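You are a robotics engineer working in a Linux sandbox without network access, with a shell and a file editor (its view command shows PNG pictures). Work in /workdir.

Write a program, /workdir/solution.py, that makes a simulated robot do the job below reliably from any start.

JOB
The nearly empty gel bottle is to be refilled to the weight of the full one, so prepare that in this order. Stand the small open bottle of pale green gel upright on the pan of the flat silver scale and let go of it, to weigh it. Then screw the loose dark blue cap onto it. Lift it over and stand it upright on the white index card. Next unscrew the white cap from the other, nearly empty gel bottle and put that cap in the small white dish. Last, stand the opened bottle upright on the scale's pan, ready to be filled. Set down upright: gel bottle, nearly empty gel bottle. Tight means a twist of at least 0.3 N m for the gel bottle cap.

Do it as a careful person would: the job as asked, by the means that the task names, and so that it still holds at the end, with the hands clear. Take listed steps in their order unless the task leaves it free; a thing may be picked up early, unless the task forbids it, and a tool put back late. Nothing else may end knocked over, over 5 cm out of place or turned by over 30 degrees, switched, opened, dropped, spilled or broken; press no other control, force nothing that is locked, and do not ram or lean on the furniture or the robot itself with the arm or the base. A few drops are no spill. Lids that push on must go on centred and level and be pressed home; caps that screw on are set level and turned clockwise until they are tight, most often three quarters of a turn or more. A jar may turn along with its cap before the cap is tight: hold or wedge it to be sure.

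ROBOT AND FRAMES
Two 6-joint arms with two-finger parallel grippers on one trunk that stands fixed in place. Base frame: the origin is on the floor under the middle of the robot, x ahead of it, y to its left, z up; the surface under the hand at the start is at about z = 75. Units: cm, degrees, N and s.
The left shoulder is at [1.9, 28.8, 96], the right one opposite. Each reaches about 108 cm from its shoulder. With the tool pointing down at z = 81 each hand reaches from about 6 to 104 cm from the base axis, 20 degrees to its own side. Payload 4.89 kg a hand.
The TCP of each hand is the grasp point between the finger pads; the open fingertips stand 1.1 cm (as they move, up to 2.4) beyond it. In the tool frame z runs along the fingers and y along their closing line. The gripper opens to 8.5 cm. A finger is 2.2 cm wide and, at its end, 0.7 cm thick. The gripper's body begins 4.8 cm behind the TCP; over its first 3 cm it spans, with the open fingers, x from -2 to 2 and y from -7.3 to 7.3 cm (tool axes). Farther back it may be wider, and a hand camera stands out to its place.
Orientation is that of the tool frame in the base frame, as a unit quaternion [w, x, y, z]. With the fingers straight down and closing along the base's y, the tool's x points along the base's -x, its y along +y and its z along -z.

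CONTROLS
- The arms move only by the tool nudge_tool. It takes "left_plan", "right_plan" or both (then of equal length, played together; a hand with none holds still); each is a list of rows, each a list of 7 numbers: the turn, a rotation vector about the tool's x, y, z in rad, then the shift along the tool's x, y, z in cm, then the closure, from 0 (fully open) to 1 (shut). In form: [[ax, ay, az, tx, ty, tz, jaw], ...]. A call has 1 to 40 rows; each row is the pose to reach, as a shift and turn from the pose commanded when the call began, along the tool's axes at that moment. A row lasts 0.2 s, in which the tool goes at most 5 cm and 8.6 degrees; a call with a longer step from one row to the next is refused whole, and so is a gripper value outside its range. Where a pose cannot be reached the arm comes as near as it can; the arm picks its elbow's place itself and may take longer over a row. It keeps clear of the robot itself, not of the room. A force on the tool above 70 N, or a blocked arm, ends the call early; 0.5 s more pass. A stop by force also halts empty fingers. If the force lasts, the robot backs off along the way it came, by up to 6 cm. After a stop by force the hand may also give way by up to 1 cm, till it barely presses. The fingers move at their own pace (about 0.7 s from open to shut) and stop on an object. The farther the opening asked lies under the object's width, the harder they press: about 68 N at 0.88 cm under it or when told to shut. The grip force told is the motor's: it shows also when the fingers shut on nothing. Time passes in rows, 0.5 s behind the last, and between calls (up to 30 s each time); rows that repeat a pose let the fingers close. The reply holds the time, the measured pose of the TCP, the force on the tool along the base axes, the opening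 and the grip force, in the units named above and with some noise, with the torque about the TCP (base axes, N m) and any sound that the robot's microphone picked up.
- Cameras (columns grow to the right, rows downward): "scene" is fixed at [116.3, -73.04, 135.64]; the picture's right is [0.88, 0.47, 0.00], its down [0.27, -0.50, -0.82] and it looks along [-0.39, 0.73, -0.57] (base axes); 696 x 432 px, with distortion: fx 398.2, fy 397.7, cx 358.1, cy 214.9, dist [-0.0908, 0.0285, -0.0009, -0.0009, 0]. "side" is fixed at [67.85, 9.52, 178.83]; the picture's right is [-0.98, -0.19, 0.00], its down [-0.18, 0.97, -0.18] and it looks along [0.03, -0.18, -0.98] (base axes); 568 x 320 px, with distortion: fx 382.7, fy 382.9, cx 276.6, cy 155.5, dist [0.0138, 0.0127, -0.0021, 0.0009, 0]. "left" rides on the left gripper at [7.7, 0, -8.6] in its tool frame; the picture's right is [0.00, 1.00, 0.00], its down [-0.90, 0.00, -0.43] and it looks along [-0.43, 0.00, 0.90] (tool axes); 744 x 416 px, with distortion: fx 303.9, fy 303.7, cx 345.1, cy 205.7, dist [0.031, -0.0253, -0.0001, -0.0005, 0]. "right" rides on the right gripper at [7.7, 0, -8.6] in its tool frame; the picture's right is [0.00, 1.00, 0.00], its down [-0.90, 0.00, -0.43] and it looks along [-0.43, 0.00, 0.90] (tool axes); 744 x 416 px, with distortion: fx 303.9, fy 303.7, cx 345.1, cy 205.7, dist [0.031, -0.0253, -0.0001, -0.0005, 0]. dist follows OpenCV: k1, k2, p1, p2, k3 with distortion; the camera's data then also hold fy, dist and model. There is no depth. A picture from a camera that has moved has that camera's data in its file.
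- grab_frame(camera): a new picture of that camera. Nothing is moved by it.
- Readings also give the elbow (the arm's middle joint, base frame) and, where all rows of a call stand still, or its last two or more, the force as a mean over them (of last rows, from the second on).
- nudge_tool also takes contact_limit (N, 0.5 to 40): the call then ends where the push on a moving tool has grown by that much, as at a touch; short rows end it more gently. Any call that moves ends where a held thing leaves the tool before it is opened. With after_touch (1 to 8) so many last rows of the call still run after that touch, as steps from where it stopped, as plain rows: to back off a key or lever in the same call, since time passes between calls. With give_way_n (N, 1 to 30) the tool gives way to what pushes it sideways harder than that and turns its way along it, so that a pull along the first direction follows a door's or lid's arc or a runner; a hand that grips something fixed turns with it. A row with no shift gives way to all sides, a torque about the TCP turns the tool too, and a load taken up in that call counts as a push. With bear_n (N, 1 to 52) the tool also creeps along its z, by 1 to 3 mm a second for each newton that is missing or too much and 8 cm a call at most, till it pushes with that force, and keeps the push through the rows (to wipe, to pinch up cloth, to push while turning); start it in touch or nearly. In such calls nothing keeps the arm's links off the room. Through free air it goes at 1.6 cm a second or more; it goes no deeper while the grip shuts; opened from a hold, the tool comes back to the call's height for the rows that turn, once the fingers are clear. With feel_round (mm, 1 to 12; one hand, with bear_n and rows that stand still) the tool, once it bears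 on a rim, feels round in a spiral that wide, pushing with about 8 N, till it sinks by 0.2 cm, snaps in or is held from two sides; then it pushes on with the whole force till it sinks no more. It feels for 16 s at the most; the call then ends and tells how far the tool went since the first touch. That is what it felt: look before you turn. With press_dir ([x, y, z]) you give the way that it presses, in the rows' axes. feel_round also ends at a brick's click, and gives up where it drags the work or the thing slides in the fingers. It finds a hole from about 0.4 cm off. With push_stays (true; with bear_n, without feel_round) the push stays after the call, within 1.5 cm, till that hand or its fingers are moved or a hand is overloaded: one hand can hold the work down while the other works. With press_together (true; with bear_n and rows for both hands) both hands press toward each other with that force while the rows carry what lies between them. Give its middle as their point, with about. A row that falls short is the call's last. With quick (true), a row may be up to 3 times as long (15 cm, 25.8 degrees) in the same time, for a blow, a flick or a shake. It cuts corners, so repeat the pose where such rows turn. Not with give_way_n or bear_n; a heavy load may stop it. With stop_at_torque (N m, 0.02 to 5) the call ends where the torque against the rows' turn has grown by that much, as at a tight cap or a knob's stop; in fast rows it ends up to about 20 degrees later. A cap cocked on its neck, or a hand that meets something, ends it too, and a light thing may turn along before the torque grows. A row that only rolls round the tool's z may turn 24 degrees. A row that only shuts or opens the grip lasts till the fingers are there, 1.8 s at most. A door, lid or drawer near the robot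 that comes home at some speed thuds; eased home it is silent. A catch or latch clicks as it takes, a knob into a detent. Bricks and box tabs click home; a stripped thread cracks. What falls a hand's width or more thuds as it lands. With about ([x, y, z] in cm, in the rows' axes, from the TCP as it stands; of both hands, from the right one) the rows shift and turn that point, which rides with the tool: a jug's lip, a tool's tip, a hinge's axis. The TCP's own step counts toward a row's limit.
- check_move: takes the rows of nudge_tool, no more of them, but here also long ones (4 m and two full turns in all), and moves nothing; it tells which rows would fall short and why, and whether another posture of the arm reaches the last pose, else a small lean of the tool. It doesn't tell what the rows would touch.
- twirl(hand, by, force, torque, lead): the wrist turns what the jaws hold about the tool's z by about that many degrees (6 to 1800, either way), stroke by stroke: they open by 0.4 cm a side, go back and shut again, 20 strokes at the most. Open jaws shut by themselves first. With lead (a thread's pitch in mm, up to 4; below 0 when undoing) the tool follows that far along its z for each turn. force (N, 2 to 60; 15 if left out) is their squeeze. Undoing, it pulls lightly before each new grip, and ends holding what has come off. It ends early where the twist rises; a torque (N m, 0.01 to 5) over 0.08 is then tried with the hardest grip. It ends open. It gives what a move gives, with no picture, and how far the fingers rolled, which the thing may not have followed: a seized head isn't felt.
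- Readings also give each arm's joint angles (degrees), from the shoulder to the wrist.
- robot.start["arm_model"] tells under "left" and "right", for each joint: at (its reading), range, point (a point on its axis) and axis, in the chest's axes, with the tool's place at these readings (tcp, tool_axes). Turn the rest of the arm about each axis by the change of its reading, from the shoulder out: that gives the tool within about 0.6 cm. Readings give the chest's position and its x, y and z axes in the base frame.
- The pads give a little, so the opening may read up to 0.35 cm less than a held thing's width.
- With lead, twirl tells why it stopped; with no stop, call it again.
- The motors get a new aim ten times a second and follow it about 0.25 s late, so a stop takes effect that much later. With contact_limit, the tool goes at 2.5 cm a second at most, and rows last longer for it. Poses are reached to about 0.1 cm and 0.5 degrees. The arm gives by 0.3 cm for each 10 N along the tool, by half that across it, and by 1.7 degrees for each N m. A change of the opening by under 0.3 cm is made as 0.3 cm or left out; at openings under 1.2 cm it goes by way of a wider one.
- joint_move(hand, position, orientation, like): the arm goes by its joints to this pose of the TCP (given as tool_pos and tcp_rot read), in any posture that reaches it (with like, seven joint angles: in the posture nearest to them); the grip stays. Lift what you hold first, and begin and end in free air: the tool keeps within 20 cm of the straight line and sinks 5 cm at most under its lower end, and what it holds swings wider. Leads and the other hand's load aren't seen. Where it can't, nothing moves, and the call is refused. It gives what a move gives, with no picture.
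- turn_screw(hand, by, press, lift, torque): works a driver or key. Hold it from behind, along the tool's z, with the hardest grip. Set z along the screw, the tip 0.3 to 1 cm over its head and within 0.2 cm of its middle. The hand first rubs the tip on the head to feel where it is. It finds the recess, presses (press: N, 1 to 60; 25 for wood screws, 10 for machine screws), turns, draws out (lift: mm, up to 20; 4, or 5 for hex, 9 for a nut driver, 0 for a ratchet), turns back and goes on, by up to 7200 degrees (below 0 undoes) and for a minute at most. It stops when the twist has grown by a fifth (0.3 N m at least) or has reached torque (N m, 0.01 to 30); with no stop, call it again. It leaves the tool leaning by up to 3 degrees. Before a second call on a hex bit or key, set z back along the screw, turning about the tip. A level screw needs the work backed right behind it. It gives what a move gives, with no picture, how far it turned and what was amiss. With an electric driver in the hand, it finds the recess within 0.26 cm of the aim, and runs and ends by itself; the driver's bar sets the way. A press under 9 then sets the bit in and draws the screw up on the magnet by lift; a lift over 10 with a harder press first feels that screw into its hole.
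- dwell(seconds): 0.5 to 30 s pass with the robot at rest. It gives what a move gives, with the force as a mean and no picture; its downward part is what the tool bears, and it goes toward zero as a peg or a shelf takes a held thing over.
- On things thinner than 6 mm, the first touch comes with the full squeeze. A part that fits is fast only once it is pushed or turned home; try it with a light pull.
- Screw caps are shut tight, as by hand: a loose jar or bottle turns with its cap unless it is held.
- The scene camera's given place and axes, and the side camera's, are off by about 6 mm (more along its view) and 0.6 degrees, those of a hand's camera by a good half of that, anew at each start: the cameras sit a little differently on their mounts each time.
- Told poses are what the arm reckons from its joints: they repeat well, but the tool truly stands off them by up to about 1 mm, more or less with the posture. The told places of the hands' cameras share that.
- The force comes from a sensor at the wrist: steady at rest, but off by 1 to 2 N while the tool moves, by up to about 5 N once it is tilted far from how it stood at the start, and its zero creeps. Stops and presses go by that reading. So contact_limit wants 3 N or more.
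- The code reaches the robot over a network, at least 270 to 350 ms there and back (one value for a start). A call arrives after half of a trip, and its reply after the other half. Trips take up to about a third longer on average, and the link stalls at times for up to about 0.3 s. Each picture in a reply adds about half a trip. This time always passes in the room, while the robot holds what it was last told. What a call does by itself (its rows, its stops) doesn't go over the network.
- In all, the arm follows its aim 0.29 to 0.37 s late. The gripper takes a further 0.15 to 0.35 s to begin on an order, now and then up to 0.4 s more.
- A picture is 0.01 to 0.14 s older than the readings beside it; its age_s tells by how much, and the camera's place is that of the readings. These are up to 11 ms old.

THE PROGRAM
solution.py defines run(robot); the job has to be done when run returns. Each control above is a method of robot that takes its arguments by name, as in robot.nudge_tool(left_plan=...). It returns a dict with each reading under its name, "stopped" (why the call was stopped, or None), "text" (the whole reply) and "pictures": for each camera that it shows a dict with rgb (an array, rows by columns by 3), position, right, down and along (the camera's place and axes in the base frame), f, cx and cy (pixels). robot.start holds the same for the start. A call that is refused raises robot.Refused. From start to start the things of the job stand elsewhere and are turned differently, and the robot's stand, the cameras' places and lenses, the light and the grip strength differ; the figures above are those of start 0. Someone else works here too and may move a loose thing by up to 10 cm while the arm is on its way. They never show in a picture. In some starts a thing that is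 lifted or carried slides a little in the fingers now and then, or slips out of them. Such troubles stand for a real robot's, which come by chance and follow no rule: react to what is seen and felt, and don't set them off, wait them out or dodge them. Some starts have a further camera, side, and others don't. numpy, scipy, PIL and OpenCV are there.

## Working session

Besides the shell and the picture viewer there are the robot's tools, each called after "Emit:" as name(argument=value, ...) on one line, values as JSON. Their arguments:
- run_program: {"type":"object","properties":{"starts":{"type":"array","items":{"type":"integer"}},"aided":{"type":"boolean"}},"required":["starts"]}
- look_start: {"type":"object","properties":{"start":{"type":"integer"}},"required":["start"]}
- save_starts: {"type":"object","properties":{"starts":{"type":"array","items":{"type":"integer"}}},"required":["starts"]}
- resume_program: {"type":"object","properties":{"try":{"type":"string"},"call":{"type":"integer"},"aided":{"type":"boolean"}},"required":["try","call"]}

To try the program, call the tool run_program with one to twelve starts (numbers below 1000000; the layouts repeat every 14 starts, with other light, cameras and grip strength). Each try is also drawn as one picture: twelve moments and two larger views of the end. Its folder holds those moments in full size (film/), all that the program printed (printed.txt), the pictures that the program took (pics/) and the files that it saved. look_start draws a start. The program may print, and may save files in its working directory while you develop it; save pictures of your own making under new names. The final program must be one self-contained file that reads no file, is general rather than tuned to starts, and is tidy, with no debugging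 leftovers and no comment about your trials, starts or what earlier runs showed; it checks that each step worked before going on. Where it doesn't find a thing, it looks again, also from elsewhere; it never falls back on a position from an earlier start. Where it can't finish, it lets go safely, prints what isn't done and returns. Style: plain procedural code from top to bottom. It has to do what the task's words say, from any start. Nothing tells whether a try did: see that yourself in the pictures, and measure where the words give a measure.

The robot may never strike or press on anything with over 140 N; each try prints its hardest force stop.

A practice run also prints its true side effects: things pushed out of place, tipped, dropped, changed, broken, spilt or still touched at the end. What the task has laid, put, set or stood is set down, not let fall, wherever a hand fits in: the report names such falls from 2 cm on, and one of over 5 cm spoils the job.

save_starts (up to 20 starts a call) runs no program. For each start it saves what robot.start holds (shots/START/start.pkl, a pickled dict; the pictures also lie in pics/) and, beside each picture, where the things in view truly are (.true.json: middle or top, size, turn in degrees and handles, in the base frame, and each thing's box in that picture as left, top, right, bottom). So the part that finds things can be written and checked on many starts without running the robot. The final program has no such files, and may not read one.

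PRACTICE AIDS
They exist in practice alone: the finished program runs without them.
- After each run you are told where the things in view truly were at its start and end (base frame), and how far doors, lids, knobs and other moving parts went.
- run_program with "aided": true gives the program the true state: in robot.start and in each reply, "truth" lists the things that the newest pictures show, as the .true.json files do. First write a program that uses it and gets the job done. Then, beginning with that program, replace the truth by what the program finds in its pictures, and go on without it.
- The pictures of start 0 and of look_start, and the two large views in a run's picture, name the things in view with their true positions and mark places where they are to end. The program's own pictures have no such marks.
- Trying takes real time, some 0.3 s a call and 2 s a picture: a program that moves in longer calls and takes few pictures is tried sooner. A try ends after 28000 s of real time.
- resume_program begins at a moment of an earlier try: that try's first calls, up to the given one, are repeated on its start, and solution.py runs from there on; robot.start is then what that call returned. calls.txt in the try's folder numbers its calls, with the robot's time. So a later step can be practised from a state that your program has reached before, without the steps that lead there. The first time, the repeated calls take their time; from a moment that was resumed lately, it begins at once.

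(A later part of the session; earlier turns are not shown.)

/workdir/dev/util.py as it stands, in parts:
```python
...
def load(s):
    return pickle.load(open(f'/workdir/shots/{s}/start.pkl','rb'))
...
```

```bash
cd /workdir; ls; ls dev dev/src runs; wc -l dev/src/*; cat dev/src/a_head.py dev/src/b_motion.py
```

```text
dev
pics
runs
shots
solution.py
start0
dev:
base.py
e1.py
e2.py
e3.py
e4.py
e5.py
e6.py
kin.py
m.png
m_left0.png
m_left1.png
m_right0.png
m_right1.png
m_scene0.png
m_scene1.png
mont.py
src
util.py

dev/src:
a_head.py
b_motion.py
c_aided.py
d_look.py
e_job.py
x_collect.py
z_debug.py

runs:
002_start2
003_start2
004_start2
005_start2
006_start2
007_start4
008_start2
009_start2
010_start0
010_start10
010_start6
010_start7
   44 dev/src/a_head.py
  244 dev/src/b_motion.py
   30 dev/src/c_aided.py
   79 dev/src/d_look.py
  389 dev/src/e_job.py
   24 dev/src/x_collect.py
   45 dev/src/z_debug.py
  855 total
"""Prepare the refill of a gel bottle: weigh and cap the full one, open and weigh the empty one.

Units are cm, degrees and N. A hand's pose is [x, y, z, heading, lean]: the fingers close along a
level line at right angles to the heading, and lean from straight down toward the heading.
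"""
import cv2
import numpy as np
from scipy import ndimage, optimize
from scipy.spatial import Delaunay
from scipy.spatial.transform import Rotation

TABLE = 75.0
FULL, EMPTY = "full bottle", "nearly empty bottle"
BLUE, WHITE = "blue cap", "white cap"
SCALE, CARD, DISH = "scale", "card", "dish"

# Half length, half width and height of each thing; a bottle's height counts a cap.
SIZE = {FULL: (1.9, 1.25, 10.3), EMPTY: (1.9, 1.25, 10.3), BLUE: (1.15, 1.15, 2.7), WHITE: (1.15, 1.15, 2.7),
        SCALE: (11.0, 8.5, 1.8), CARD: (6.35, 3.8, 0.15), DISH: (4.0, 4.0, 2.7)}
NECK_WIDTH, NECK_TOP = 1.85, 8.9
CAP_SEATED, CAP_TIGHT = 8.0, 7.6          # the cap's foot above the bottle's foot
PAN_SHIFT = 1.8                           # from the scale's middle, away from its display
DISH_FLOOR = 0.7

# The arms and hands.
SIDE = {"left": 1, "right": -1}
UPPER_ARM, FOREARM, WRIST_OFFSET, WRIST, HAND = 42.5, 39.2, 13.4, 10.0, 24.2
FULL_OPENING, FINGER_TIP, FINGER_HALF = 8.5, 2.3, 1.1
PARK = {"left": np.array([50.0, 42.0, 108.0, 0.0, 0.0]), "right": np.array([50.0, -45.0, 108.0, 0.0, 0.0])}
HOVER = TABLE + 16.0
HOLD_LEAN, HOLD_HEIGHT = -78.0, 4.7       # the left hand steadies a bottle from the side, camera on top

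link = {}        # the robot, and where its shoulders are
now = {}         # the newest readings
closure = {}     # what each gripper was last told
held = {}        # hand -> name of the thing that it carries, and that thing's foot in the tool frame
things = {}      # name -> [x, y, yaw, z of its foot] for what stands somewhere
cap_on = {}      # bottle -> the cap that is on it


class Setback(Exception):
    """A step did not work out; it may be tried again."""


# ---------------------------------------------------------------- geometry of the arms

def unit(heading):
    return np.array([np.cos(np.radians(heading)), np.sin(np.radians(heading))])


def heading_of(vector):
    return float(np.degrees(np.arctan2(vector[1], vector[0])))


def wrap(angle, period=360.0):
    return (angle + period / 2) % period - period / 2


def axes_of(poses):
    """The tool's axes, as columns, for one pose or many."""
    angles = np.stack([poses[..., 3], -poses[..., 4]], -1)
    return Rotation.from_euler("ZY", angles, degrees=True).as_matrix() * [-1, 1, -1]


def measured(hand):
    w, x, y, z = now[hand + "_tcp_rot"]
    return np.array(now[hand + "_tool_pos"], float), Rotation.from_quat([x, y, z, w]).as_matrix()


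def pose_of(hand):
    place, axes = measured(hand)
    heading = heading_of([axes[1, 1], -axes[0, 1]])
    return np.r_[place, heading, np.degrees(np.arctan2(axes[:2, 2] @ unit(heading), -axes[2, 2]))]


def raised(pose, z):
    return np.r_[pose[:2], z, pose[3:]]


def arm_layout(hand, poses, flipped):
    """For each pose: the arm's stretch (1 is straight), the wrist's roll, and points on wrist and forearm."""
    axes = axes_of(poses)
    shoulder = link[hand]
    centre = poses[:, :3] - HAND * axes[:, :, 2] - shoulder
    radius = np.maximum(np.hypot(centre[:, 0], centre[:, 1]), WRIST_OFFSET + 1)
    plane = np.arctan2(centre[:, 1], centre[:, 0]) + SIDE[hand] * np.arcsin(WRIST_OFFSET / radius)
    normal = np.stack([-np.sin(plane), np.cos(plane), 0 * plane], 1)
    bend = np.cross(axes[:, :, 2], normal) * (-1 if flipped else 1)
    bend /= np.linalg.norm(bend, axis=1, keepdims=True) + 1e-9
    roll = np.degrees(np.arctan2((bend * axes[:, :, 1]).sum(1), -(bend * axes[:, :, 0]).sum(1)))
    joint = centre - WRIST * bend
    wrist = joint + SIDE[hand] * WRIST_OFFSET * normal
    span = np.linalg.norm(wrist, axis=1, keepdims=True)
    along = np.minimum((span ** 2 + UPPER_ARM ** 2 - FOREARM ** 2) / (2 * span), UPPER_ARM)
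    elbow = wrist / span * along + np.cross(wrist / span, normal) * np.sqrt(UPPER_ARM ** 2 - along ** 2)
    points = [joint, (joint + wrist) / 2] + [wrist + k * (elbow - wrist) for k in (0, 0.2, 0.4)]
    return span[:, 0] / (UPPER_ARM + FOREARM), roll, np.stack(points, 1) + shoulder


def is_flipped(hand):
    return now[hand + "_joint angles"][5] < 0


def in_reach(hand, poses, flipped=False, stretch_limit=0.992):
    stretch, roll, _ = arm_layout(hand, poses, flipped)
    return (stretch < stretch_limit) & (stretch > 0.35) & (np.abs(roll) < 165)


def balls_of(hand, poses, opening, flipped):
    """Balls that enclose the hand, its load and the forearm: their centres for each pose, and their radii."""
    half = opening / 2
    balls = [(8.2, 0, -9.7, 2.1), (-3.2, 0, -9.6, 2.2), (0, 0, -7.0, 2.6), (0, 0, -11, 3.9), (0, 0, -16, 3.9),
             (0, 0, -20.5, 4.1), (0, 0, -24.5, 5.0)]
    for side in (1, -1):
        balls += [(0, side * (half + 0.1), 1.3, 1.0), (0, side * (half + 0.5), -0.7, 1.3),
                  (0, side * (half + 1.6), -3.2, 1.6), (0, side * (half / 2 + 3.6), -6.3, 1.9)]
    balls = np.array(balls)
    axes = axes_of(poses)
    centres = [poses[:, None, :3] + np.einsum("nij,kj->nki", axes, balls[:, :3]), arm_layout(hand, poses, flipped)[2]]
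    radii = [balls[:, 3], np.full(5, 4.8)]
    if hand in held:
        name, foot = held[hand]
        heights = np.arange(0.6, SIZE[name][2] - 1.5, 1.5)
        centres.append((poses[:, :3] + axes @ foot)[:, None] + heights[:, None] * [0, 0, 1])
        radii.append(np.full(len(heights), SIZE[name][0]))
    return np.concatenate(centres, 1), np.concatenate(radii)


def distance_to(name, points):
    """How far points are from the box round a thing."""
    x, y, yaw, foot = things[name]
    offset = points[..., :2] - [x, y]
    length, width, height = SIZE[name]
    gaps = [np.abs(offset @ unit(yaw)) - length, np.abs(offset @ unit(yaw + 90)) - width, points[..., 2] - foot - height]
    return np.linalg.norm(np.maximum(gaps, 0), axis=0)


def clearance(hand, poses, opening, ignore=(), flipped=False, other_arm=True):
    """The least gap, for each pose, between the arm and the things on the table or the other arm."""
    centres, radii = balls_of(hand, poses, opening, flipped)
    gap = np.full(len(poses), 10.0)
    for name in things:
        if name not in ignore and name != CARD:
            gap = np.minimum(gap, (distance_to(name, centres) - radii).min(1))
    if other_arm:
        other = "left" if hand == "right" else "right"
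        others, other_radii = balls_of(other, pose_of(other)[None], now[other + "_gripper_width"], is_flipped(other))
        apart = np.linalg.norm(centres[:, :, None] - others[0], axis=-1) - radii[:, None] - other_radii
        gap = np.minimum(gap, apart.min((1, 2)))
    return gap


# ---------------------------------------------------------------- moving

def command(control, **arguments):
    robot = link["robot"]
    try:
        reply = getattr(robot, control)(**arguments)
    except robot.Refused as refusal:
        raise Setback(f"{control} was refused: {refusal}")
    now.update(reply)
    return reply


def play(hand, poses, **options):
    """One call through the given poses. Returns whether it ran to its end."""
    place, axes = measured(hand)
    turns = Rotation.from_matrix(axes.T @ axes_of(poses)).as_rotvec()
    rows = np.c_[turns, (poses[:, :3] - place) @ axes, np.full(len(poses), closure[hand])]
    reply = command("nudge_tool", **{hand + "_plan": rows.tolist()}, **options)
    check_load(hand)
    return not reply["stopped"]


def check_load(hand):
    if hand in held and (now[hand + "_grasp_force"] < 5 or now[hand + "_gripper_width"] < 1.7):
        name, foot = held.pop(hand)
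        place, axes = measured(hand)
        things[name] = np.r_[(place + axes @ foot)[:2], 0.0, TABLE]
        raise Setback(f"the {name} slipped out of the fingers")


def glide(hand, goal, turn=None):
    """A straight move through free air that starts and ends softly."""
    start = pose_of(hand)
    change = goal - start
    change[3] = wrap(change[3]) if turn is None else turn
    rows = max(np.linalg.norm(change[:3]) / (1.8 if hand in held else 2.8), np.hypot(*change[3:]) / 5.2, 2)
    legs = int(np.ceil(rows / 27))
    time = np.linspace(0, 1, int(np.ceil(rows / legs)) + 1)[1:]
    share = np.r_[time ** 2 * (3 - 2 * time), 1]
    for leg in range(legs):
        if not play(hand, start + change * (leg + share[:, None]) / legs):
            raise Setback(f"the {hand} hand was stopped on its way: {now['stopped']}")
    if np.linalg.norm(pose_of(hand)[:3] - goal[:3]) > 0.8:
        raise Setback(f"the {hand} hand did not get to where it was sent")


def creep(hand, goal, limit=4.0, step=0.45):
    """A slow straight move that ends at a touch. Returns whether it touched."""
    start = pose_of(hand)
    change = goal - start
    change[3] = wrap(change[3])
    rows = int(np.clip(np.ceil(np.linalg.norm(change[:3]) / step), 1, 39))
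    share = np.r_[np.arange(1, rows + 1) / rows, 1]
    return not play(hand, start + change * share[:, None], contact_limit=limit)


def settle(hand, goal):
    """Takes out what is left between the tool and a goal that it has all but reached."""
    for _ in range(2):
        if np.linalg.norm(pose_of(hand)[:2] - goal[:2]) > 0.04:
            play(hand, np.array([goal, goal]))


def travel(hand, goal):
    """Rises as far as needed, crosses to above the goal past all that is in the way, and sinks to it."""
    start = pose_of(hand)
    flipped = is_flipped(hand)
    shortest = wrap(goal[3] - start[3])
    share = np.linspace(0, 1, 25)[:, None]
    across = unit(heading_of(goal[:2] - start[:2]) + 90)
    routes = []
    for turn in (shortest, shortest - 360 * np.sign(shortest)):
        end = np.r_[goal[:3], start[3] + turn, goal[4]]
        for height in np.arange(max(start[2], goal[2]), TABLE + 42, 1.5):
            for detour in (0, 5, -5, 10, -10, 15, -15):
                via = raised((start + end) / 2, height) + np.r_[detour * across, 0, 0, 0]
                corners = [raised(start, height)] + [via] * bool(detour) + [raised(end, height)]
                routes.append((height + 0.3 * abs(detour) + abs(turn) / 180, corners))
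    for _, corners in sorted(routes, key=lambda route: route[0]):
        path = np.concatenate([a + share * (b - a) for a, b in zip(corners, corners[1:])])
        stretch, roll, _ = arm_layout(hand, path, flipped)
        if stretch.max() > 0.999 or np.abs(np.unwrap(roll, period=360)).max() > max(170, abs(roll[0]) + 1):
            continue
        gaps = clearance(hand, path, now[hand + "_gripper_width"], flipped=flipped)
        if gaps.min() > min(1.5, max(0.3, min(gaps[0], gaps[-1]) - 0.2)):
            break
    else:
        raise Setback(f"no clear way for the {hand} hand")
    if corners[0][2] > start[2] + 0.3:
        glide(hand, corners[0])
    for a, b in zip(corners, corners[1:]):
        glide(hand, b, b[3] - a[3])
    if corners[-1][2] > goal[2] + 0.3:
        glide(hand, goal)


def set_jaws(hand, opening, **options):
    """Drives the fingers toward an opening. Returns the width at which they stopped."""
    closure[hand] = 1 - opening / FULL_OPENING
    command("nudge_tool", **{hand + "_plan": [[0, 0, 0, 0, 0, 0, closure[hand]]] * 2}, **options)
    return now[hand + "_gripper_width"]


def wrist_force(hand):
    return np.array(command("dwell", seconds=0.5)[hand + "_wrist_force"])


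def flip_left_wrist(flipped):
    """Changes the left arm between its posture for working from above and that for holding from the side."""
    if is_flipped("left") != flipped:
        side_pose, top_pose = np.r_[55, 28, TABLE + 27, 150, HOLD_LEAN], np.r_[55, 28, TABLE + 27, 0, 0]
        travel("left", top_pose if flipped else side_pose)
        goal = side_pose if flipped else top_pose
        x, y, z, w = Rotation.from_matrix(axes_of(goal)).as_quat()
        command("joint_move", hand="left", position=goal[:3].tolist(), orientation=[w, x, y, z],
                like=[-10, 10, 0, 125, 30, -50, -10] if flipped else [0, 5, 0, 100, 105, 90, 0])
        if is_flipped("left") != flipped:
            raise Setback("the left wrist did not change its posture")


def park(hand):
    if hand == "left":
        flip_left_wrist(False)
    if np.linalg.norm(pose_of(hand)[:3] - PARK[hand][:3]) > 2:
        travel(hand, PARK[hand])


def call_up(hand):
    """Makes room for one hand to work from above; a left hand that steadies a bottle stays."""
    if hand == "left":
        park("right")
        flip_left_wrist(False)
    elif now["left_grasp_force"] < 5:
        park("left")
```

```bash
cd /workdir; cat dev/src/c_aided.py dev/src/d_look.py dev/src/e_job.py dev/src/z_debug.py
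```

```text
# ---------------------------------------------------------------- aided stand-in for vision
import json
TRUE = {}
NAMES = {FULL: 'hand gel bottle', EMPTY: 'nearly empty gel bottle', BLUE: 'gel bottle cap', WHITE: 'white gel bottle cap',
         SCALE: 'parts scale', CARD: 'index card', DISH: 'small dish'}


def true_pose(name):
    t = TRUE.get(NAMES[name])
    if t is None:
        return None
    return np.array([*t['centre'][:2], t['yaw'] + (90 if name == SCALE else 0), t['foot_top_z'][0]])


def locate(name, views, near=None, radius=14.0):
    return true_pose(name)


def is_bare(points, radius):
    w = TRUE.get('large steel washer')
    return np.linalg.norm(points - w['centre'][:2], axis=-1) > radius + 3.5 if w else np.ones(len(points), bool)


def scale_front(views):
    return None

def view_of(picture, hand=None):
    return picture


# ---------------------------------------------------------------- looking

def take_view(camera):
    picture = command("grab_frame", camera=camera)["pictures"][camera]
    return view_of(picture, camera if camera in SIDE else None)


def nearer_hand(xy):
    return min(SIDE, key=lambda hand: np.linalg.norm(xy[:2] - link[hand][:2]))


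def viewpoint(hand, xy, swing, height):
    """A pose in reach from which the hand's camera sees a place, swung round from the arm's own direction."""
    heading = heading_of(xy[:2] - link[hand][:2]) + swing
    for z in (height, height + 6, height + 12):
        for back in np.arange(0.3 * (z - TABLE), 45, 2.0):
            pose = np.r_[xy[:2] - back * unit(heading), z, heading, 0]
            if in_reach(hand, pose[None])[0] and clearance(hand, pose[None], FULL_OPENING)[0] > 1.5:
                return pose
    raise Setback("no place to look from")


def open_wide(hand):
    if hand not in held and now[hand + "_gripper_width"] < FULL_OPENING - 0.3:
        set_jaws(hand, FULL_OPENING)


def look_from(hand, xy, swings, height):
    open_wide(hand)
    poses = [viewpoint(hand, xy, swing, height) for swing in swings]
    views = []
    for pose in sorted(poses, key=lambda pose: abs(wrap(pose[3] - pose_of(hand)[3]))):
        travel(hand, pose)
        views.append(take_view(hand))
    return views


def survey(names):
    """Searches the table from high up for the named things, from more places as long as one is missing."""
    views = []
    call_up("right")
    for x, y, heading in ((58, -25, 0), (58, 0, 0), (66, -8, 50), (72, -30, 70), (70, 2, -40), (72, -45, 20)):
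        open_wide("right")
        travel("right", np.array([x, y, TABLE + 33, heading, 0.0]))
        views.append(take_view("right"))
        if len(views) >= 3:
            found = {name: locate(name, views) for name in names}
            if all(place is not None for place in found.values()):
                things.update(found)
                return
    raise Setback("could not find the " + " and the ".join(name for name in names if found[name] is None))


def inspect(hand, name):
    """Measures from close by where a thing stands now."""
    height = HOVER + (10 if name in (SCALE, CARD, DISH) else 0)
    for swings in ((-40, 40), (-40, 40), (0, 75), (-40, 40), (0, -75)):
        expected = things[name]
        place = locate(name, look_from(hand, expected, swings, height), expected)
        if place is None and swings[0] == 0:
            survey([name])
            call_up(hand)
        elif place is not None:
            things[name] = place
            if np.linalg.norm(place[:2] - expected[:2]) < 4:
                return
    raise Setback(f"could not get a good look at the {name}")


def has_stayed(hand, name, tolerance):
    """A glance from where the hand is: is the thing still where it was measured?"""
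    place = locate(name, [take_view(hand)], things[name])
    if place is not None and np.linalg.norm(place[:2] - things[name][:2]) > tolerance:
        log('MOVED', name, things[name], place)
        things[name] = place
        return False
    return place is not None


# ---------------------------------------------------------------- picking and placing

def is_bottle(name):
    return name in (FULL, EMPTY)


def grip_poses(foot, tip_height, headings, lean):
    """Poses that take a thing standing at foot, with the fingers' lowest edge so high above that."""
    sin, cos = np.sin(np.radians(lean)), np.cos(np.radians(lean))
    z = foot[2] + tip_height + FINGER_TIP * cos + FINGER_HALF * sin
    return np.array([np.r_[foot[:2] - 1.4 * sin * unit(heading), z, heading, lean] for heading in headings])


def best_pose(hand, poses, costs, opening, ignore):
    """Of the poses that are in reach and clear of other things, the one with the most room and least cost."""
    hovers = poses.copy()
    hovers[:, 2] = np.maximum(poses[:, 2] + 7, HOVER - 2)
    holding = hand == "right" and now["left_grasp_force"] > 5
    gaps = clearance(hand, poses, opening, ignore, other_arm=holding)
    usable = in_reach(hand, poses) & in_reach(hand, hovers) & (gaps > 0.2)
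    if not usable.any():
        return None
    costs = costs + np.abs(arm_layout(hand, poses, False)[1]) / 150 - np.minimum(gaps, 2.0)
    return poses[np.argmin(np.where(usable, costs, np.inf))]


def tip_height_for(name):
    return 4.3 if is_bottle(name) else 0.6


def approach_opening(name):
    return 5.2 if is_bottle(name) else 4.6


def plan_pick(hand, name, lean):
    x, y, yaw, z = things[name]
    if is_bottle(name) and lean == 0:
        offsets = np.tile([0, 10, -10, 20, -20, 30, -30], 2)
        headings, costs = yaw + offsets + np.repeat([0, 180], 7), np.abs(offsets) / 20
    else:
        headings = np.arange(0, 360, 7.5)
        costs = np.abs(wrap(headings - yaw, 180)) / 20 * is_bottle(name)
    poses = grip_poses(np.r_[x, y, z], tip_height_for(name), headings, lean)
    return best_pose(hand, poses, costs, approach_opening(name), (name,))


def plan_put(hand, name, pick, foot, yaw=None, onto=None):
    """The pose in which a thing taken in the pose pick stands at foot, turned to yaw if that is given."""
    turns = np.arange(-180, 180, 7.5)
    costs = np.abs(turns) / 300
    if yaw is not None:
        turns = turns + wrap(yaw - things[name][2], 7.5)
        costs = costs + np.abs(wrap(things[name][2] + turns - yaw, 180)) / 4
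    poses = grip_poses(foot, tip_height_for(name), pick[3] + turns, pick[4])
    return best_pose(hand, poses, costs, 4.0, (name, onto))


def plan_carry(name, foot, yaw=None, onto=None, leans=(0, 15, 30, 40, 50)):
    """The hand that takes a thing to foot with the least lean, and its poses at both ends."""
    ends = np.array([things[name][:2], foot[:2]])
    hands = sorted(SIDE, key=lambda hand: np.linalg.norm(ends - link[hand][:2], axis=1).max() - 6 * (hand == "right"))
    for lean in leans:
        for hand in ["right"] if now["left_grasp_force"] > 5 else hands:
            pick = plan_pick(hand, name, lean)
            put = None if pick is None else plan_put(hand, name, pick, foot, yaw, onto)
            if put is not None:
                return hand, pick, put
    return None


def lower_onto(hand, name, pose):
    """Brings the open fingers down round a thing, unless that has been moved."""
    travel(hand, raised(pose, max(HOVER - 2, pose[2] + 7)))
    if not has_stayed(hand, name, 1.0):
        raise Setback(f"the {name} is not where it was")
    set_jaws(hand, approach_opening(name))
    if creep(hand, pose):
        raise Setback(f"the fingers met something on their way down to the {name}")


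def take_hold(hand, name, foot):
    """Shuts the fingers on a thing whose foot is at the given place."""
    width = set_jaws(hand, 1.7)
    if not (2.1 < width < (4.0 if is_bottle(name) else 2.5) and now[hand + "_grasp_force"] > 15):
        raise Setback(f"the fingers did not close on the {name}")
    place, axes = measured(hand)
    held[hand] = name, axes.T @ (foot - place)
    things.pop(name, None)


def pick_up(hand, name, pose, centred=False):
    """Takes a thing and lifts it a little. A cap that is to be centred is first pinched crosswise."""
    crosswise = pose + [[0, 0, 0, turn, 0] for turn in (90, -90)]
    first = best_pose(hand, crosswise, np.zeros(2), approach_opening(name), (name,)) if centred else None
    lower_onto(hand, name, pose if first is None else first)
    if first is not None:
        settle(hand, first)
        set_jaws(hand, 2.05)
        set_jaws(hand, approach_opening(name))
        glide(hand, raised(first, first[2] + 3))
        travel(hand, raised(pose, pose[2] + 3))
        creep(hand, pose)
    settle(hand, pose)
    take_hold(hand, name, things[name][[0, 1, 3]])
    glide(hand, raised(pose, pose[2] + 1.5))


def foot_of_load(hand):
    place, axes = measured(hand)
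    return place + axes @ held[hand][1]


def set_down(hand, pose, surface, yaw):
    """Lowers what the hand holds till it stands, lets go and rises."""
    name = held[hand][0]
    if not creep(hand, raised(pose, pose[2] - 0.8), limit=3.0, step=0.3):
        raise Setback(f"nothing took the weight of the {name}")
    foot = foot_of_load(hand)
    log('set down', name, foot, 'surface', surface)
    del held[hand]
    set_jaws(hand, now[hand + "_gripper_width"] + (2.2 if is_bottle(name) else 1.0))
    things[name] = np.r_[foot[:2], yaw, surface]
    rise(hand)


def rise(hand):
    pose = pose_of(hand)
    if pose[2] < HOVER - 2.5:
        glide(hand, raised(pose, max(HOVER - 2, min(pose[2] + 7, HOVER))))


def middle_of(name):
    """Where a thing that is put on the scale's pan, on the card or into the dish has its foot."""
    x, y, yaw, _ = things[name]
    if name == SCALE:
        return np.r_[[x, y] + PAN_SHIFT * unit(yaw), TABLE + SIZE[SCALE][2]]
    return np.r_[x, y, TABLE + (DISH_FLOOR if name == DISH else SIZE[CARD][2])]


def deliver(hand, pick, put, yaw_before, onto=None):
    """Carries the hand's load to the pose put and sets it down; follows the thing onto if that has moved."""
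    name = held[hand][0]
    for _ in range(3):
        travel(hand, raised(put, put[2] + (3.5 if onto == DISH else 1.5)))
        if onto is None or has_stayed(hand, onto, 1.5):
            break
        moved = plan_put(hand, name, pick, middle_of(onto), None, onto)
        put = put if moved is None else moved
    surface = TABLE if onto is None else middle_of(onto)[2]
    set_down(hand, put, surface, yaw_before + put[3] - pick[3])


def carry(name, foot=None, yaw=None, onto=None, leans=(0, 15, 30, 40, 50)):
    """Moves a thing to a place on the table or onto another thing. Returns False if no hand can do that."""
    looked_with = None
    while True:
        plan = plan_carry(name, middle_of(onto) if onto else foot, yaw, onto, leans)
        if plan is None:
            return False
        hand, pick, put = plan
        if looked_with is not None:
            break
        call_up(hand)
        for thing in [onto] * bool(onto) + [name]:
            inspect(hand, thing)
        looked_with = hand
    log('carry', name, onto, hand, pick, put)
    call_up(hand)
    yaw_before = things[name][2]
    pick_up(hand, name, pick)
    deliver(hand, pick, put, yaw_before, onto)
    return True


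def hold_pose(xy, heading):
    return np.r_[xy[:2] + 0.8 * unit(heading), TABLE + HOLD_HEIGHT, heading, HOLD_LEAN]


def free_spot(name, toward, for_holding=False):
    """A bare place on the table, near a thing's way to another place, that both hands reach from above.

    Returns the place, and the heading from which the left hand can hold a bottle there.
    """
    origin = things[name][:2] if name in things else pose_of("right")[:2]
    grid = np.stack(np.meshgrid(np.arange(45.0, 95), np.arange(-35.0, 36)), -1).reshape(-1, 2)
    outline = np.array([place[:2] for place in things.values()] + link["outline"])
    grid = grid[(Delaunay(outline).find_simplex(grid) >= 0) & is_bare(grid, 3.5, ) ]
    points = np.c_[grid, np.full(len(grid), TABLE)]
    room = np.min([distance_to(other, points) + (3 if other == CARD else 0) for other in things if other != name], 0)
    for hand in SIDE:
        above = np.c_[grid, np.tile([HOVER + 2, 0, 0], (len(grid), 1))]
        room[arm_layout(hand, above, False)[0] > 0.975] = 0
    way = np.linalg.norm(grid - origin, axis=1) + np.linalg.norm(grid - toward[:2], axis=1)
    best = (np.inf, None, None)
    for heading in (120, 135, 150, 165, 180, 195) if for_holding else (0,):
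        costs = np.where(room > 5.5, 0.1 * way - 0.6 * np.minimum(room, 10), np.inf)
        if for_holding:
            poses = np.array([hold_pose(xy, heading) for xy in grid])
            gaps = clearance("left", poses, 6.0, (name,), flipped=True, other_arm=False)
            costs = np.where(in_reach("left", poses, True) & (gaps > 0.8),
                             costs - np.minimum(gaps, 2.5) + abs(heading - 145) / 40, np.inf)
        if costs.min() < best[0]:
            best = costs.min(), points[np.argmin(costs)], heading
    if best[1] is None:
        raise Setback(f"there is no free place for the {name}")
    return best[1:]


def stands_on(name, onto):
    reach = {SCALE: 4.5, CARD: 2.2, DISH: 2.2}[onto]
    return np.linalg.norm(things[name][:2] - middle_of(onto)[:2]) < reach


def put_onto(name, onto):
    """Takes a thing to the scale, the card or the dish, by way of the table if one hand cannot do it well."""
    if not carry(name, onto=onto, leans=(0,) if is_bottle(name) else (0, 15, 30, 40, 50)):
        if not (carry(name, free_spot(name, things[onto])[0]) and carry(name, onto=onto)):
            raise Setback(f"the {onto} is out of reach")
    hand = min(SIDE, key=lambda hand: np.linalg.norm(pose_of(hand)[:2] - things[name][:2]))
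    inspect(hand, name)
    if not (has_stayed(hand, onto, 1.5) and stands_on(name, onto)):
        inspect(hand, onto)
        if not stands_on(name, onto):
            raise Setback(f"the {name} is not well on the {onto}")


# ---------------------------------------------------------------- working the caps

def top_pose(bottle, tip_height, turn=0):
    x, y, yaw, z = things[bottle]
    headings = yaw + turn + np.array([0, 180])
    poses = grip_poses(np.r_[x, y, z], tip_height, headings, 0)
    return poses[np.argmin(np.abs(arm_layout("right", poses, False)[1] + 45))]


def clamp(bottle):
    """Stands a bottle where there is room, centres it under the right hand, and holds it with the left."""
    spot, heading = free_spot(bottle, things[SCALE], for_holding=True)
    log('spot', spot, heading)
    if not carry(bottle, spot, heading):
        raise Setback(f"the {bottle} is out of reach")
    call_up("right")
    inspect("right", bottle)
    if np.linalg.norm(things[bottle][:2] - spot[:2]) > 1.5 or abs(wrap(things[bottle][2] - heading, 180)) > 35:
        raise Setback(f"the {bottle} does not stand as it was put")
    things[bottle][2] = heading
    width, tip_height = (2 * SIZE[WHITE][0], CAP_TIGHT + 0.5) if bottle in cap_on else (NECK_WIDTH, NECK_TOP - 1.0)
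    for turn in (90, 0):
        pose = top_pose(bottle, tip_height, turn)
        if turn:
            lower_onto("right", bottle, pose)
        else:
            travel("right", raised(pose, HOVER - 1))
            creep("right", pose)
        settle("right", pose)
        if abs(set_jaws("right", width - 0.3) - width) > 0.2:
            raise Setback(f"the fingers missed the top of the {bottle}")
        set_jaws("right", 4.6)
        glide("right", raised(pose, HOVER - 1))
    things[bottle][:2] = pose[:2]
    park("right")
    flip_left_wrist(True)
    pose = hold_pose(things[bottle], heading)
    set_jaws("left", 6.0)
    travel("left", raised(pose, HOVER - 2))
    if creep("left", pose):
        raise Setback(f"the left hand met something beside the {bottle}")
    settle("left", pose)
    if not 2.2 < set_jaws("left", 1.7) < 3.6:
        raise Setback(f"the left hand did not close on the {bottle}")
    log('holder', now['left_gripper_width'], now['left_grasp_force'], now['left_wrist_force'])


def unclamp():
    if now["left_grasp_force"] > 5:
        set_jaws("left", 6.0)
        rise("left")


def is_round_the_neck():
    """Moves the held cap to both sides: only a cap that sits over the neck is pushed back from both."""
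    pose = raised(pose_of("right"), pose_of("right")[2] + 0.2)
    across = np.r_[unit(pose[3] + 90), 0]
    pushes = []
    for shift in (0, 0.3, -0.3, 0):
        play("right", np.array([pose + np.r_[shift * across, 0, 0]] * 3))
        pushes.append(np.array(now["right_wrist_force"]) @ across)
    log('wiggle', np.round(pushes, 1))
    return pushes[2] - pushes[1] > 3.0


def seat_cap(bottle):
    """Lowers the held cap over the neck, feeling round for it if it lands on the rim."""
    x, y, yaw, z = things[bottle]
    pose = top_pose(bottle, CAP_SEATED + tip_height_for(BLUE))
    above = raised(pose, pose[2] + 2.2)
    carried_to = things.pop(bottle)
    glide("right", raised(pose_of("right"), above[2] + 1))
    things[bottle] = carried_to
    path_to(above)
    for shift in ((0, 0), (0, 0), (0.2, 0), (-0.2, 0), (0, 0.2), (0, -0.2)):
        start = above + np.r_[shift, 0, 0, 0]
        glide("right", start)
        settle("right", start)
        creep("right", raised(start, pose[2] - 0.7), limit=4.0, step=0.2)
        log('cap foot', foot_of_load("right") - [x, y, z])
        if foot_of_load("right")[2] - z > CAP_SEATED + 0.35:
            command("nudge_tool", right_plan=[[0, 0, 0, 0, 0, 0, closure["right"]]] * 5, bear_n=8, feel_round=6)
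            check_load("right")
            log('felt', foot_of_load("right") - [x, y, z], now['stopped'])
        if is_round_the_neck():
            creep("right", raised(pose_of("right"), pose[2] - 0.7), limit=4.0, step=0.1)
            return
        glide("right", raised(pose_of("right"), above[2]))
    raise Setback("the cap does not go over the neck")


def path_to(above):
    travel("right", raised(above, above[2] + 2.0))


def twirl(by, force, torque):
    """Turns the cap in the right hand. Returns how far the fingers rolled and why they stopped."""
    reply = command("twirl", hand="right", by=by, force=force, torque=torque, lead=3 * float(np.sign(by)))
    closure["right"] = 1 - now["right_gripper_width"] / FULL_OPENING
    text = reply["text"].split("fingers rolled:")[-1]
    log('twirl', by, text.replace('\n', '; '), now['right_tool_pos'], now['right_gripper_width'], {k: v for k, v in reply.items() if k in ('stopped', 'fingers rolled', 'strokes')})
    return float(text.split()[0]), text


def screw_on():
    clamp(FULL)
    inspect("right", BLUE)
    pose = plan_pick("right", BLUE, 0)
    pick_up("right", BLUE, pose, centred=True)
    seat_cap(FULL)
    del held["right"]
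    set_jaws("right", 3.3)
    turned, why = twirl(1000, 15, 0.5)
    if "twist" not in why or turned < 360:
        raise Setback("the cap did not screw down")
    cap_on[FULL] = BLUE
    rise("right")
    park("right")
    unclamp()


def screw_off():
    clamp(EMPTY)
    pose = top_pose(EMPTY, CAP_TIGHT + tip_height_for(WHITE))
    set_jaws("right", 4.0)
    travel("right", raised(pose, HOVER + 1))
    creep("right", pose)
    settle("right", pose)
    turned, why = twirl(-1000, 30, 2.5)
    if "come off" not in why:
        raise Setback("the cap did not come off")
    del cap_on[EMPTY]
    pick = pose_of("right")
    take_hold("right", WHITE, pick[:3] - [0, 0, FINGER_TIP + tip_height_for(WHITE)])
    glide("right", raised(pick, pick[2] + 4))
    put = plan_put("right", WHITE, pick, middle_of(DISH), onto=DISH)
    if put is not None:
        deliver("right", pick, put, 0.0, DISH)
    else:
        deliver("right", pick, plan_put("right", WHITE, pick, free_spot(WHITE, things[DISH])[0]), 0.0)
    park("right")
    unclamp()
    if put is None:
        put_onto(WHITE, DISH)


def run(robot):
    now.update(robot.start)
    link["robot"] = robot
    for hand in SIDE:
        link[hand] = np.add(robot.start["chest position"], robot.start["arm_model"][hand]["point"][0])
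        closure[hand] = 0.0
    cap_on[EMPTY] = WHITE
    survey([SCALE, CARD, DISH, BLUE, EMPTY, FULL])
    link["outline"] = [place[:2].copy() for place in things.values()]
    put_onto(FULL, SCALE)
    command("dwell", seconds=2.0)
    screw_on()
    put_onto(FULL, CARD)
    screw_off()
    put_onto(EMPTY, SCALE)
    for hand in SIDE:
        park(hand)


# ---------------------------------------------------------------- development wrapper
import json, traceback
np.set_printoptions(precision=2, suppress=True, linewidth=200)
TRUE = globals().get('TRUE', {})
META = []
def log(*a):
    print('[%5.0f]' % now.get('clock', 0), *a)
_command = command
def command(control, **arguments):
    reply = _command(control, **arguments)
    for t in reply.get('truth', []):
        old = TRUE.get(t['name'])
        if old and 'centre' in t and t['name'] in ('parts scale', 'index card', 'small dish') and np.linalg.norm(np.subtract(old['centre'], t['centre'])) > 0.5:
            log('TRUTH CHANGED', t['name'], old['centre'], t['centre'])
        TRUE[t['name']] = t
    if reply.get('stopped') and 'as much as was asked' not in reply['stopped']:
        log('STOP', control, reply['stopped'])
    for line in reply['text'].split('\n'):
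        if 'sound' in line or 'heard' in line:
            log('SOUND', line)
    if control == 'grab_frame':
        cam = arguments['camera']
        META.append(dict(camera=cam, clock=now['clock'], truth={k: v for k, v in TRUE.items()}, fresh=[t['name'] for t in reply.get('truth', [])],
                         poses={h: pose_of(h).tolist() for h in SIDE}, widths={h: now[h + '_gripper_width'] for h in SIDE},
                         joints={h: now[h + '_joint angles'] for h in SIDE},
                         held={h: [v[0], v[1].tolist()] for h, v in held.items()}, cap_on=dict(cap_on),
                         things={k: v.tolist() for k, v in things.items()},
                         stack=[f.name for f in traceback.extract_stack()][-8:]))
    return reply
_locate = locate
def locate(name, views, near=None, *a, **k):
    place = _locate(name, views, near, *a, **k)
    if META:
        META[-1].setdefault('asked', []).append([name, len(views), None if near is None else list(map(float, near)), None if place is None else list(map(float, place))])
    return place
_run = run
def run(robot):
    for t in robot.start.get('truth', []):
        TRUE[t['name']] = t
    try:
        _run(robot)
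    finally:
        json.dump(META, open('meta.json', 'w'))
```

```bash
cd /workdir; cat runs/009_start2/printed.txt; tail -30 runs/009_start2/calls.txt | cut -c1-250; cat dev/util.py dev/mont.py; python3 - <<'E'
import json
print(json.dumps(json.load(open('shots/2/pics/000_scene.true.json')),indent=0)[:3500])
E
```

```text
[   41] carry full bottle scale left [ 58.   -1.9  81.6 304.    0. ] [ 59.6  25.   83.4 356.5   0. ]
[   71] set down full bottle [59.56 24.94 76.8 ] surface 76.8
[   89] spot [59.  6. 75.] 150
[   96] carry full bottle None left [ 59.6  25.   83.4 356.    0. ] [ 59.    6.   81.6 330.    0. ]
[  122] set down full bottle [59.05  5.97 75.01] surface 75.0
[  211] holder 2.44 83.4 [1.4, -0.5, 2.4]
[  279] cap foot [0.02 0.08 7.98]
[  286] wiggle [ 0.1 -4.3  2.6  0. ]
[  329] STOP twirl the twist at the wrist rose to the torque asked for
[  329] twirl 1000  451.0; strokes: 5; stopped: the twist at the wrist rose to the torque asked for [58.92, 5.94, 85.54] 3.44 {'stopped': 'the twist at the wrist rose to the torque asked for', 'fingers rolled': 451.0, 'strokes': 5}
[  379] carry full bottle card right [ 59.    6.   81.6 328.    0. ] [ 62.4  -44.1   81.75 343.     0.  ]
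[  413] set down full bottle [ 62.42 -44.09  75.22] surface 75.15
[  427] spot [62.  4. 75.] 150
[  437] carry nearly empty bottle None right [ 66.1 -17.   81.6 100.    0. ] [ 62.    4.   81.6 -30.    0. ]
[  465] set down nearly empty bottle [61.96  3.95 75.01] surface 75.0
[  551] holder 2.44 83.8 [1.3, -1.1, 1.9]
[  619] STOP twirl it has come off its thread and is still held
[  619] twirl -1000  -570.0; strokes: 4; stopped: it has come off its thread and is still held [61.94, 3.95, 86.55] 2.29 {'stopped': 'it has come off its thread and is still held', 'fingers rolled': -570.0, 'strokes': 4}
[  635] set down white cap [75.01  5.03 74.96] surface 75.0
Traceback (most recent call last):
  File "solution.py", line 829, in run
    _run(robot)
    ~~~~^^^^^^^
  File "solution.py", line 783, in run
    screw_off()
    ~~~~~~~~~^^
  File "solution.py", line 767, in screw_off
    put_onto(WHITE, DISH)
    ~~~~~~~~^^^^^^^^^^^^^
  File "solution.py", line 613, in put_onto
    if not carry(name, onto=onto, leans=(0,) if is_bottle(name) else (0, 15, 30, 40, 50)):
           ~~~~~^^^^^^^^^^^^^^^^^^^^^^^^^^^^^^^^^^^^^^^^^^^^^^^^^^^^^^^^^^^^^^^^^^^^^^^^^
  File "solution.py", line 562, in carry
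    inspect(hand, thing)
    ~~~~~~~^^^^^^^^^^^^^
  File "solution.py", line 377, in inspect
    place = locate(name, look_from(hand, expected, swings, height), expected)
                         ~~~~~~~~~^^^^^^^^^^^^^^^^^^^^^^^^^^^^^^^^
  File "solution.py", line 351, in look_from
    travel(hand, pose)
    ~~~~~~^^^^^^^^^^^^
  File "solution.py", line 240, in travel
    raise Setback(f"no clear way for the {hand} hand")
<run_path>.Setback: no clear way for the right hand
218 545.7 s nudge_tool
219 547.1 s nudge_tool
220 548.5 s nudge_tool
221 550.9 s nudge_tool
222 552.7 s nudge_tool
223 557.0 s nudge_tool
224 561.1 s nudge_tool
225 563.6 s nudge_tool
226 567.8 s nudge_tool
227 569.2 s nudge_tool
228 570.6 s nudge_tool
229 618.7 s twirl
230 620.1 s nudge_tool
231 621.9 s nudge_tool
232 626.1 s nudge_tool
233 630.4 s nudge_tool
234 633.0 s nudge_tool
235 635.4 s nudge_tool
236 637.1 s nudge_tool
237 639.2 s nudge_tool
238 641.9 s nudge_tool
239 647.4 s nudge_tool
240 649.3 s nudge_tool
241 651.4 s nudge_tool
242 653.7 s nudge_tool
243 656.7 s nudge_tool
244 660.4 s joint_move
245 662.2 s nudge_tool
246 664.6 s nudge_tool
247 666.8 s nudge_tool
import pickle, json, glob, os, numpy as np, cv2
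def load(s):
    return pickle.load(open(f'/workdir/shots/{s}/start.pkl','rb'))
def truth(s):
    T={}
    for f in glob.glob(f'/workdir/shots/{s}/pics/*.true.json'):
        for t in json.load(open(f))['things']:
            T.setdefault(t['name'],t)
    return T
import sys,cv2,numpy as np,glob
def mont(files,out,cols=2,size=(744,420),crop=None):
    ims=[]
    for f in files:
        im=cv2.imread(f)
        if crop: im=im[crop[1]:crop[3],crop[0]:crop[2]]
        im=cv2.resize(im,size,interpolation=cv2.INTER_CUBIC);cv2.putText(im,f.split('/')[-1][:-4],(5,20),0,0.6,(0,255,255),1);ims.append(im)
    while len(ims)%cols: ims.append(ims[0]*0)
    cv2.imwrite(out,np.vstack([np.hstack(ims[i:i+cols]) for i in range(0,len(ims),cols)]))
if __name__=='__main__':
    mont(sys.argv[1:],'/workdir/dev/m.png')
{
"time_s": 0.0,
"things": [
{
"name": "hand gel bottle",
"centre": [
58.0,
-1.9,
79.4
],
"size": [
3.8,
2.5,
8.9
],
"yaw": 124.0,
"tilt": 0,
"foot_top_z": [
75.0,
83.9
],
"box": [
364,
211,
385,
253
]
},
{
"name": "parts scale pan",
"top": [
59.6,
25.0,
76.8
],
"size": [
14.6,
14.0
],
"yaw": -90.0
},
{
"name": "index card",
"centre": [
62.4,
-44.1,
75.1
],
"size": [
12.7,
7.6,
0.2
],
"yaw": -154.0,
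"tilt": 0,
"foot_top_z": [
75.0,
75.2
],
"box": [
187,
180,
237,
211
]
},
{
"name": "nearly empty gel bottle",
"centre": [
66.1,
-17.0,
79.4
],
"size": [
3.8,
2.5,
8.9
],
"yaw": 100.0,
"tilt": 0,
"foot_top_z": [
75.0,
83.9
],
"box": [
278,
211,
299,
247
]
},
{
"name": "white gel bottle cap",
"centre": [
66.1,
-17.0,
83.6
],
"size": [
2.3,
2.3,
2.0
],
"yaw": 100.0,
"tilt": 0,
"foot_top_z": [
82.6,
84.6
],
"box": [
279,
199,
293,
217
]
},
{
"name": "small dish",
"centre": [
90.2,
5.7,
76.3
],
"size": [
8.0,
7.8,
2.7
],
"yaw": 69.0,
"tilt": 0,
"foot_top_z": [
75.0,
77.7
],
"box": [
271,
345,
325,
394
]
},
{
"name": "white press top",
"centre": [
66.1,
-17.0,
85.0
],
"handles": [
[
66.8,
-16.9,
85.2
]
],
"moves": "turns",
"axis": [
-0.18,
0.98,
0.0
],
"pivot": [
66.1,
-17.0,
84.9
],
"now": 0.0,
"shut_open": [
0.0,
20.0
],
"box": [
280,
199,
292,
207
]
},
{
"name": "parts scale tare button",
"centre": [
49.2,
19.5,
76.9
],
"handles": [
[
49.2,
19.5,
77.1
]
],
"moves": "slides",
"axis": [
0.0,
0.0,
-1.0
],
"now": -0.0,
"shut_open": [
0.0,
0.2
],
"box": [
488,
254,
498,
261
]
},
{
"name": "parts scale",
"centre": [
57.8,
25.0,
75.9
],
"size": [
17.0,
22.0,
1.8
],
"yaw": -90.0,
"tilt": 0,
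"foot_top_z": [
75.0,
76.8
],
"box": [
434,
249,
566,
358
]
},
{
"name": "blue press top",
"centre": [
77.0,
-11.0,
77.4
],
"handles": [
[
76.3,
-11.0,
77.6
]
],
"moves": "turns",
"axis": [
0.0,
-1.0,
0.0
],
"pivot": [
77.0,
-11.0,
77.3
],
"now": 0.0,
"shut_open": [
0.0,
20.0
],
"box": [
268,
271,
280,
279
]
},
{
"name": "gel bottle cap",
"centre": [
77.0,
-11.0,
76.0
],
"size": [
2.3,
2.3,
2.0
],
"yaw": -90.0,
"tilt": 0,
"foot_top_z": [
75.0,
76.9
],
"box": [
268,
271,
282,
290
]
},
{
"name": "large steel washer",
"centre": [
80.7,
19.9,
75.2
],
"size": [
6.7,
6.7,
0.4
],
"yaw": -90.0,
"tilt": 0,
"foot_top_z": [
75.0,
75.4
],
"box": [
390,
359,
434,
397
]
}
]
}
```

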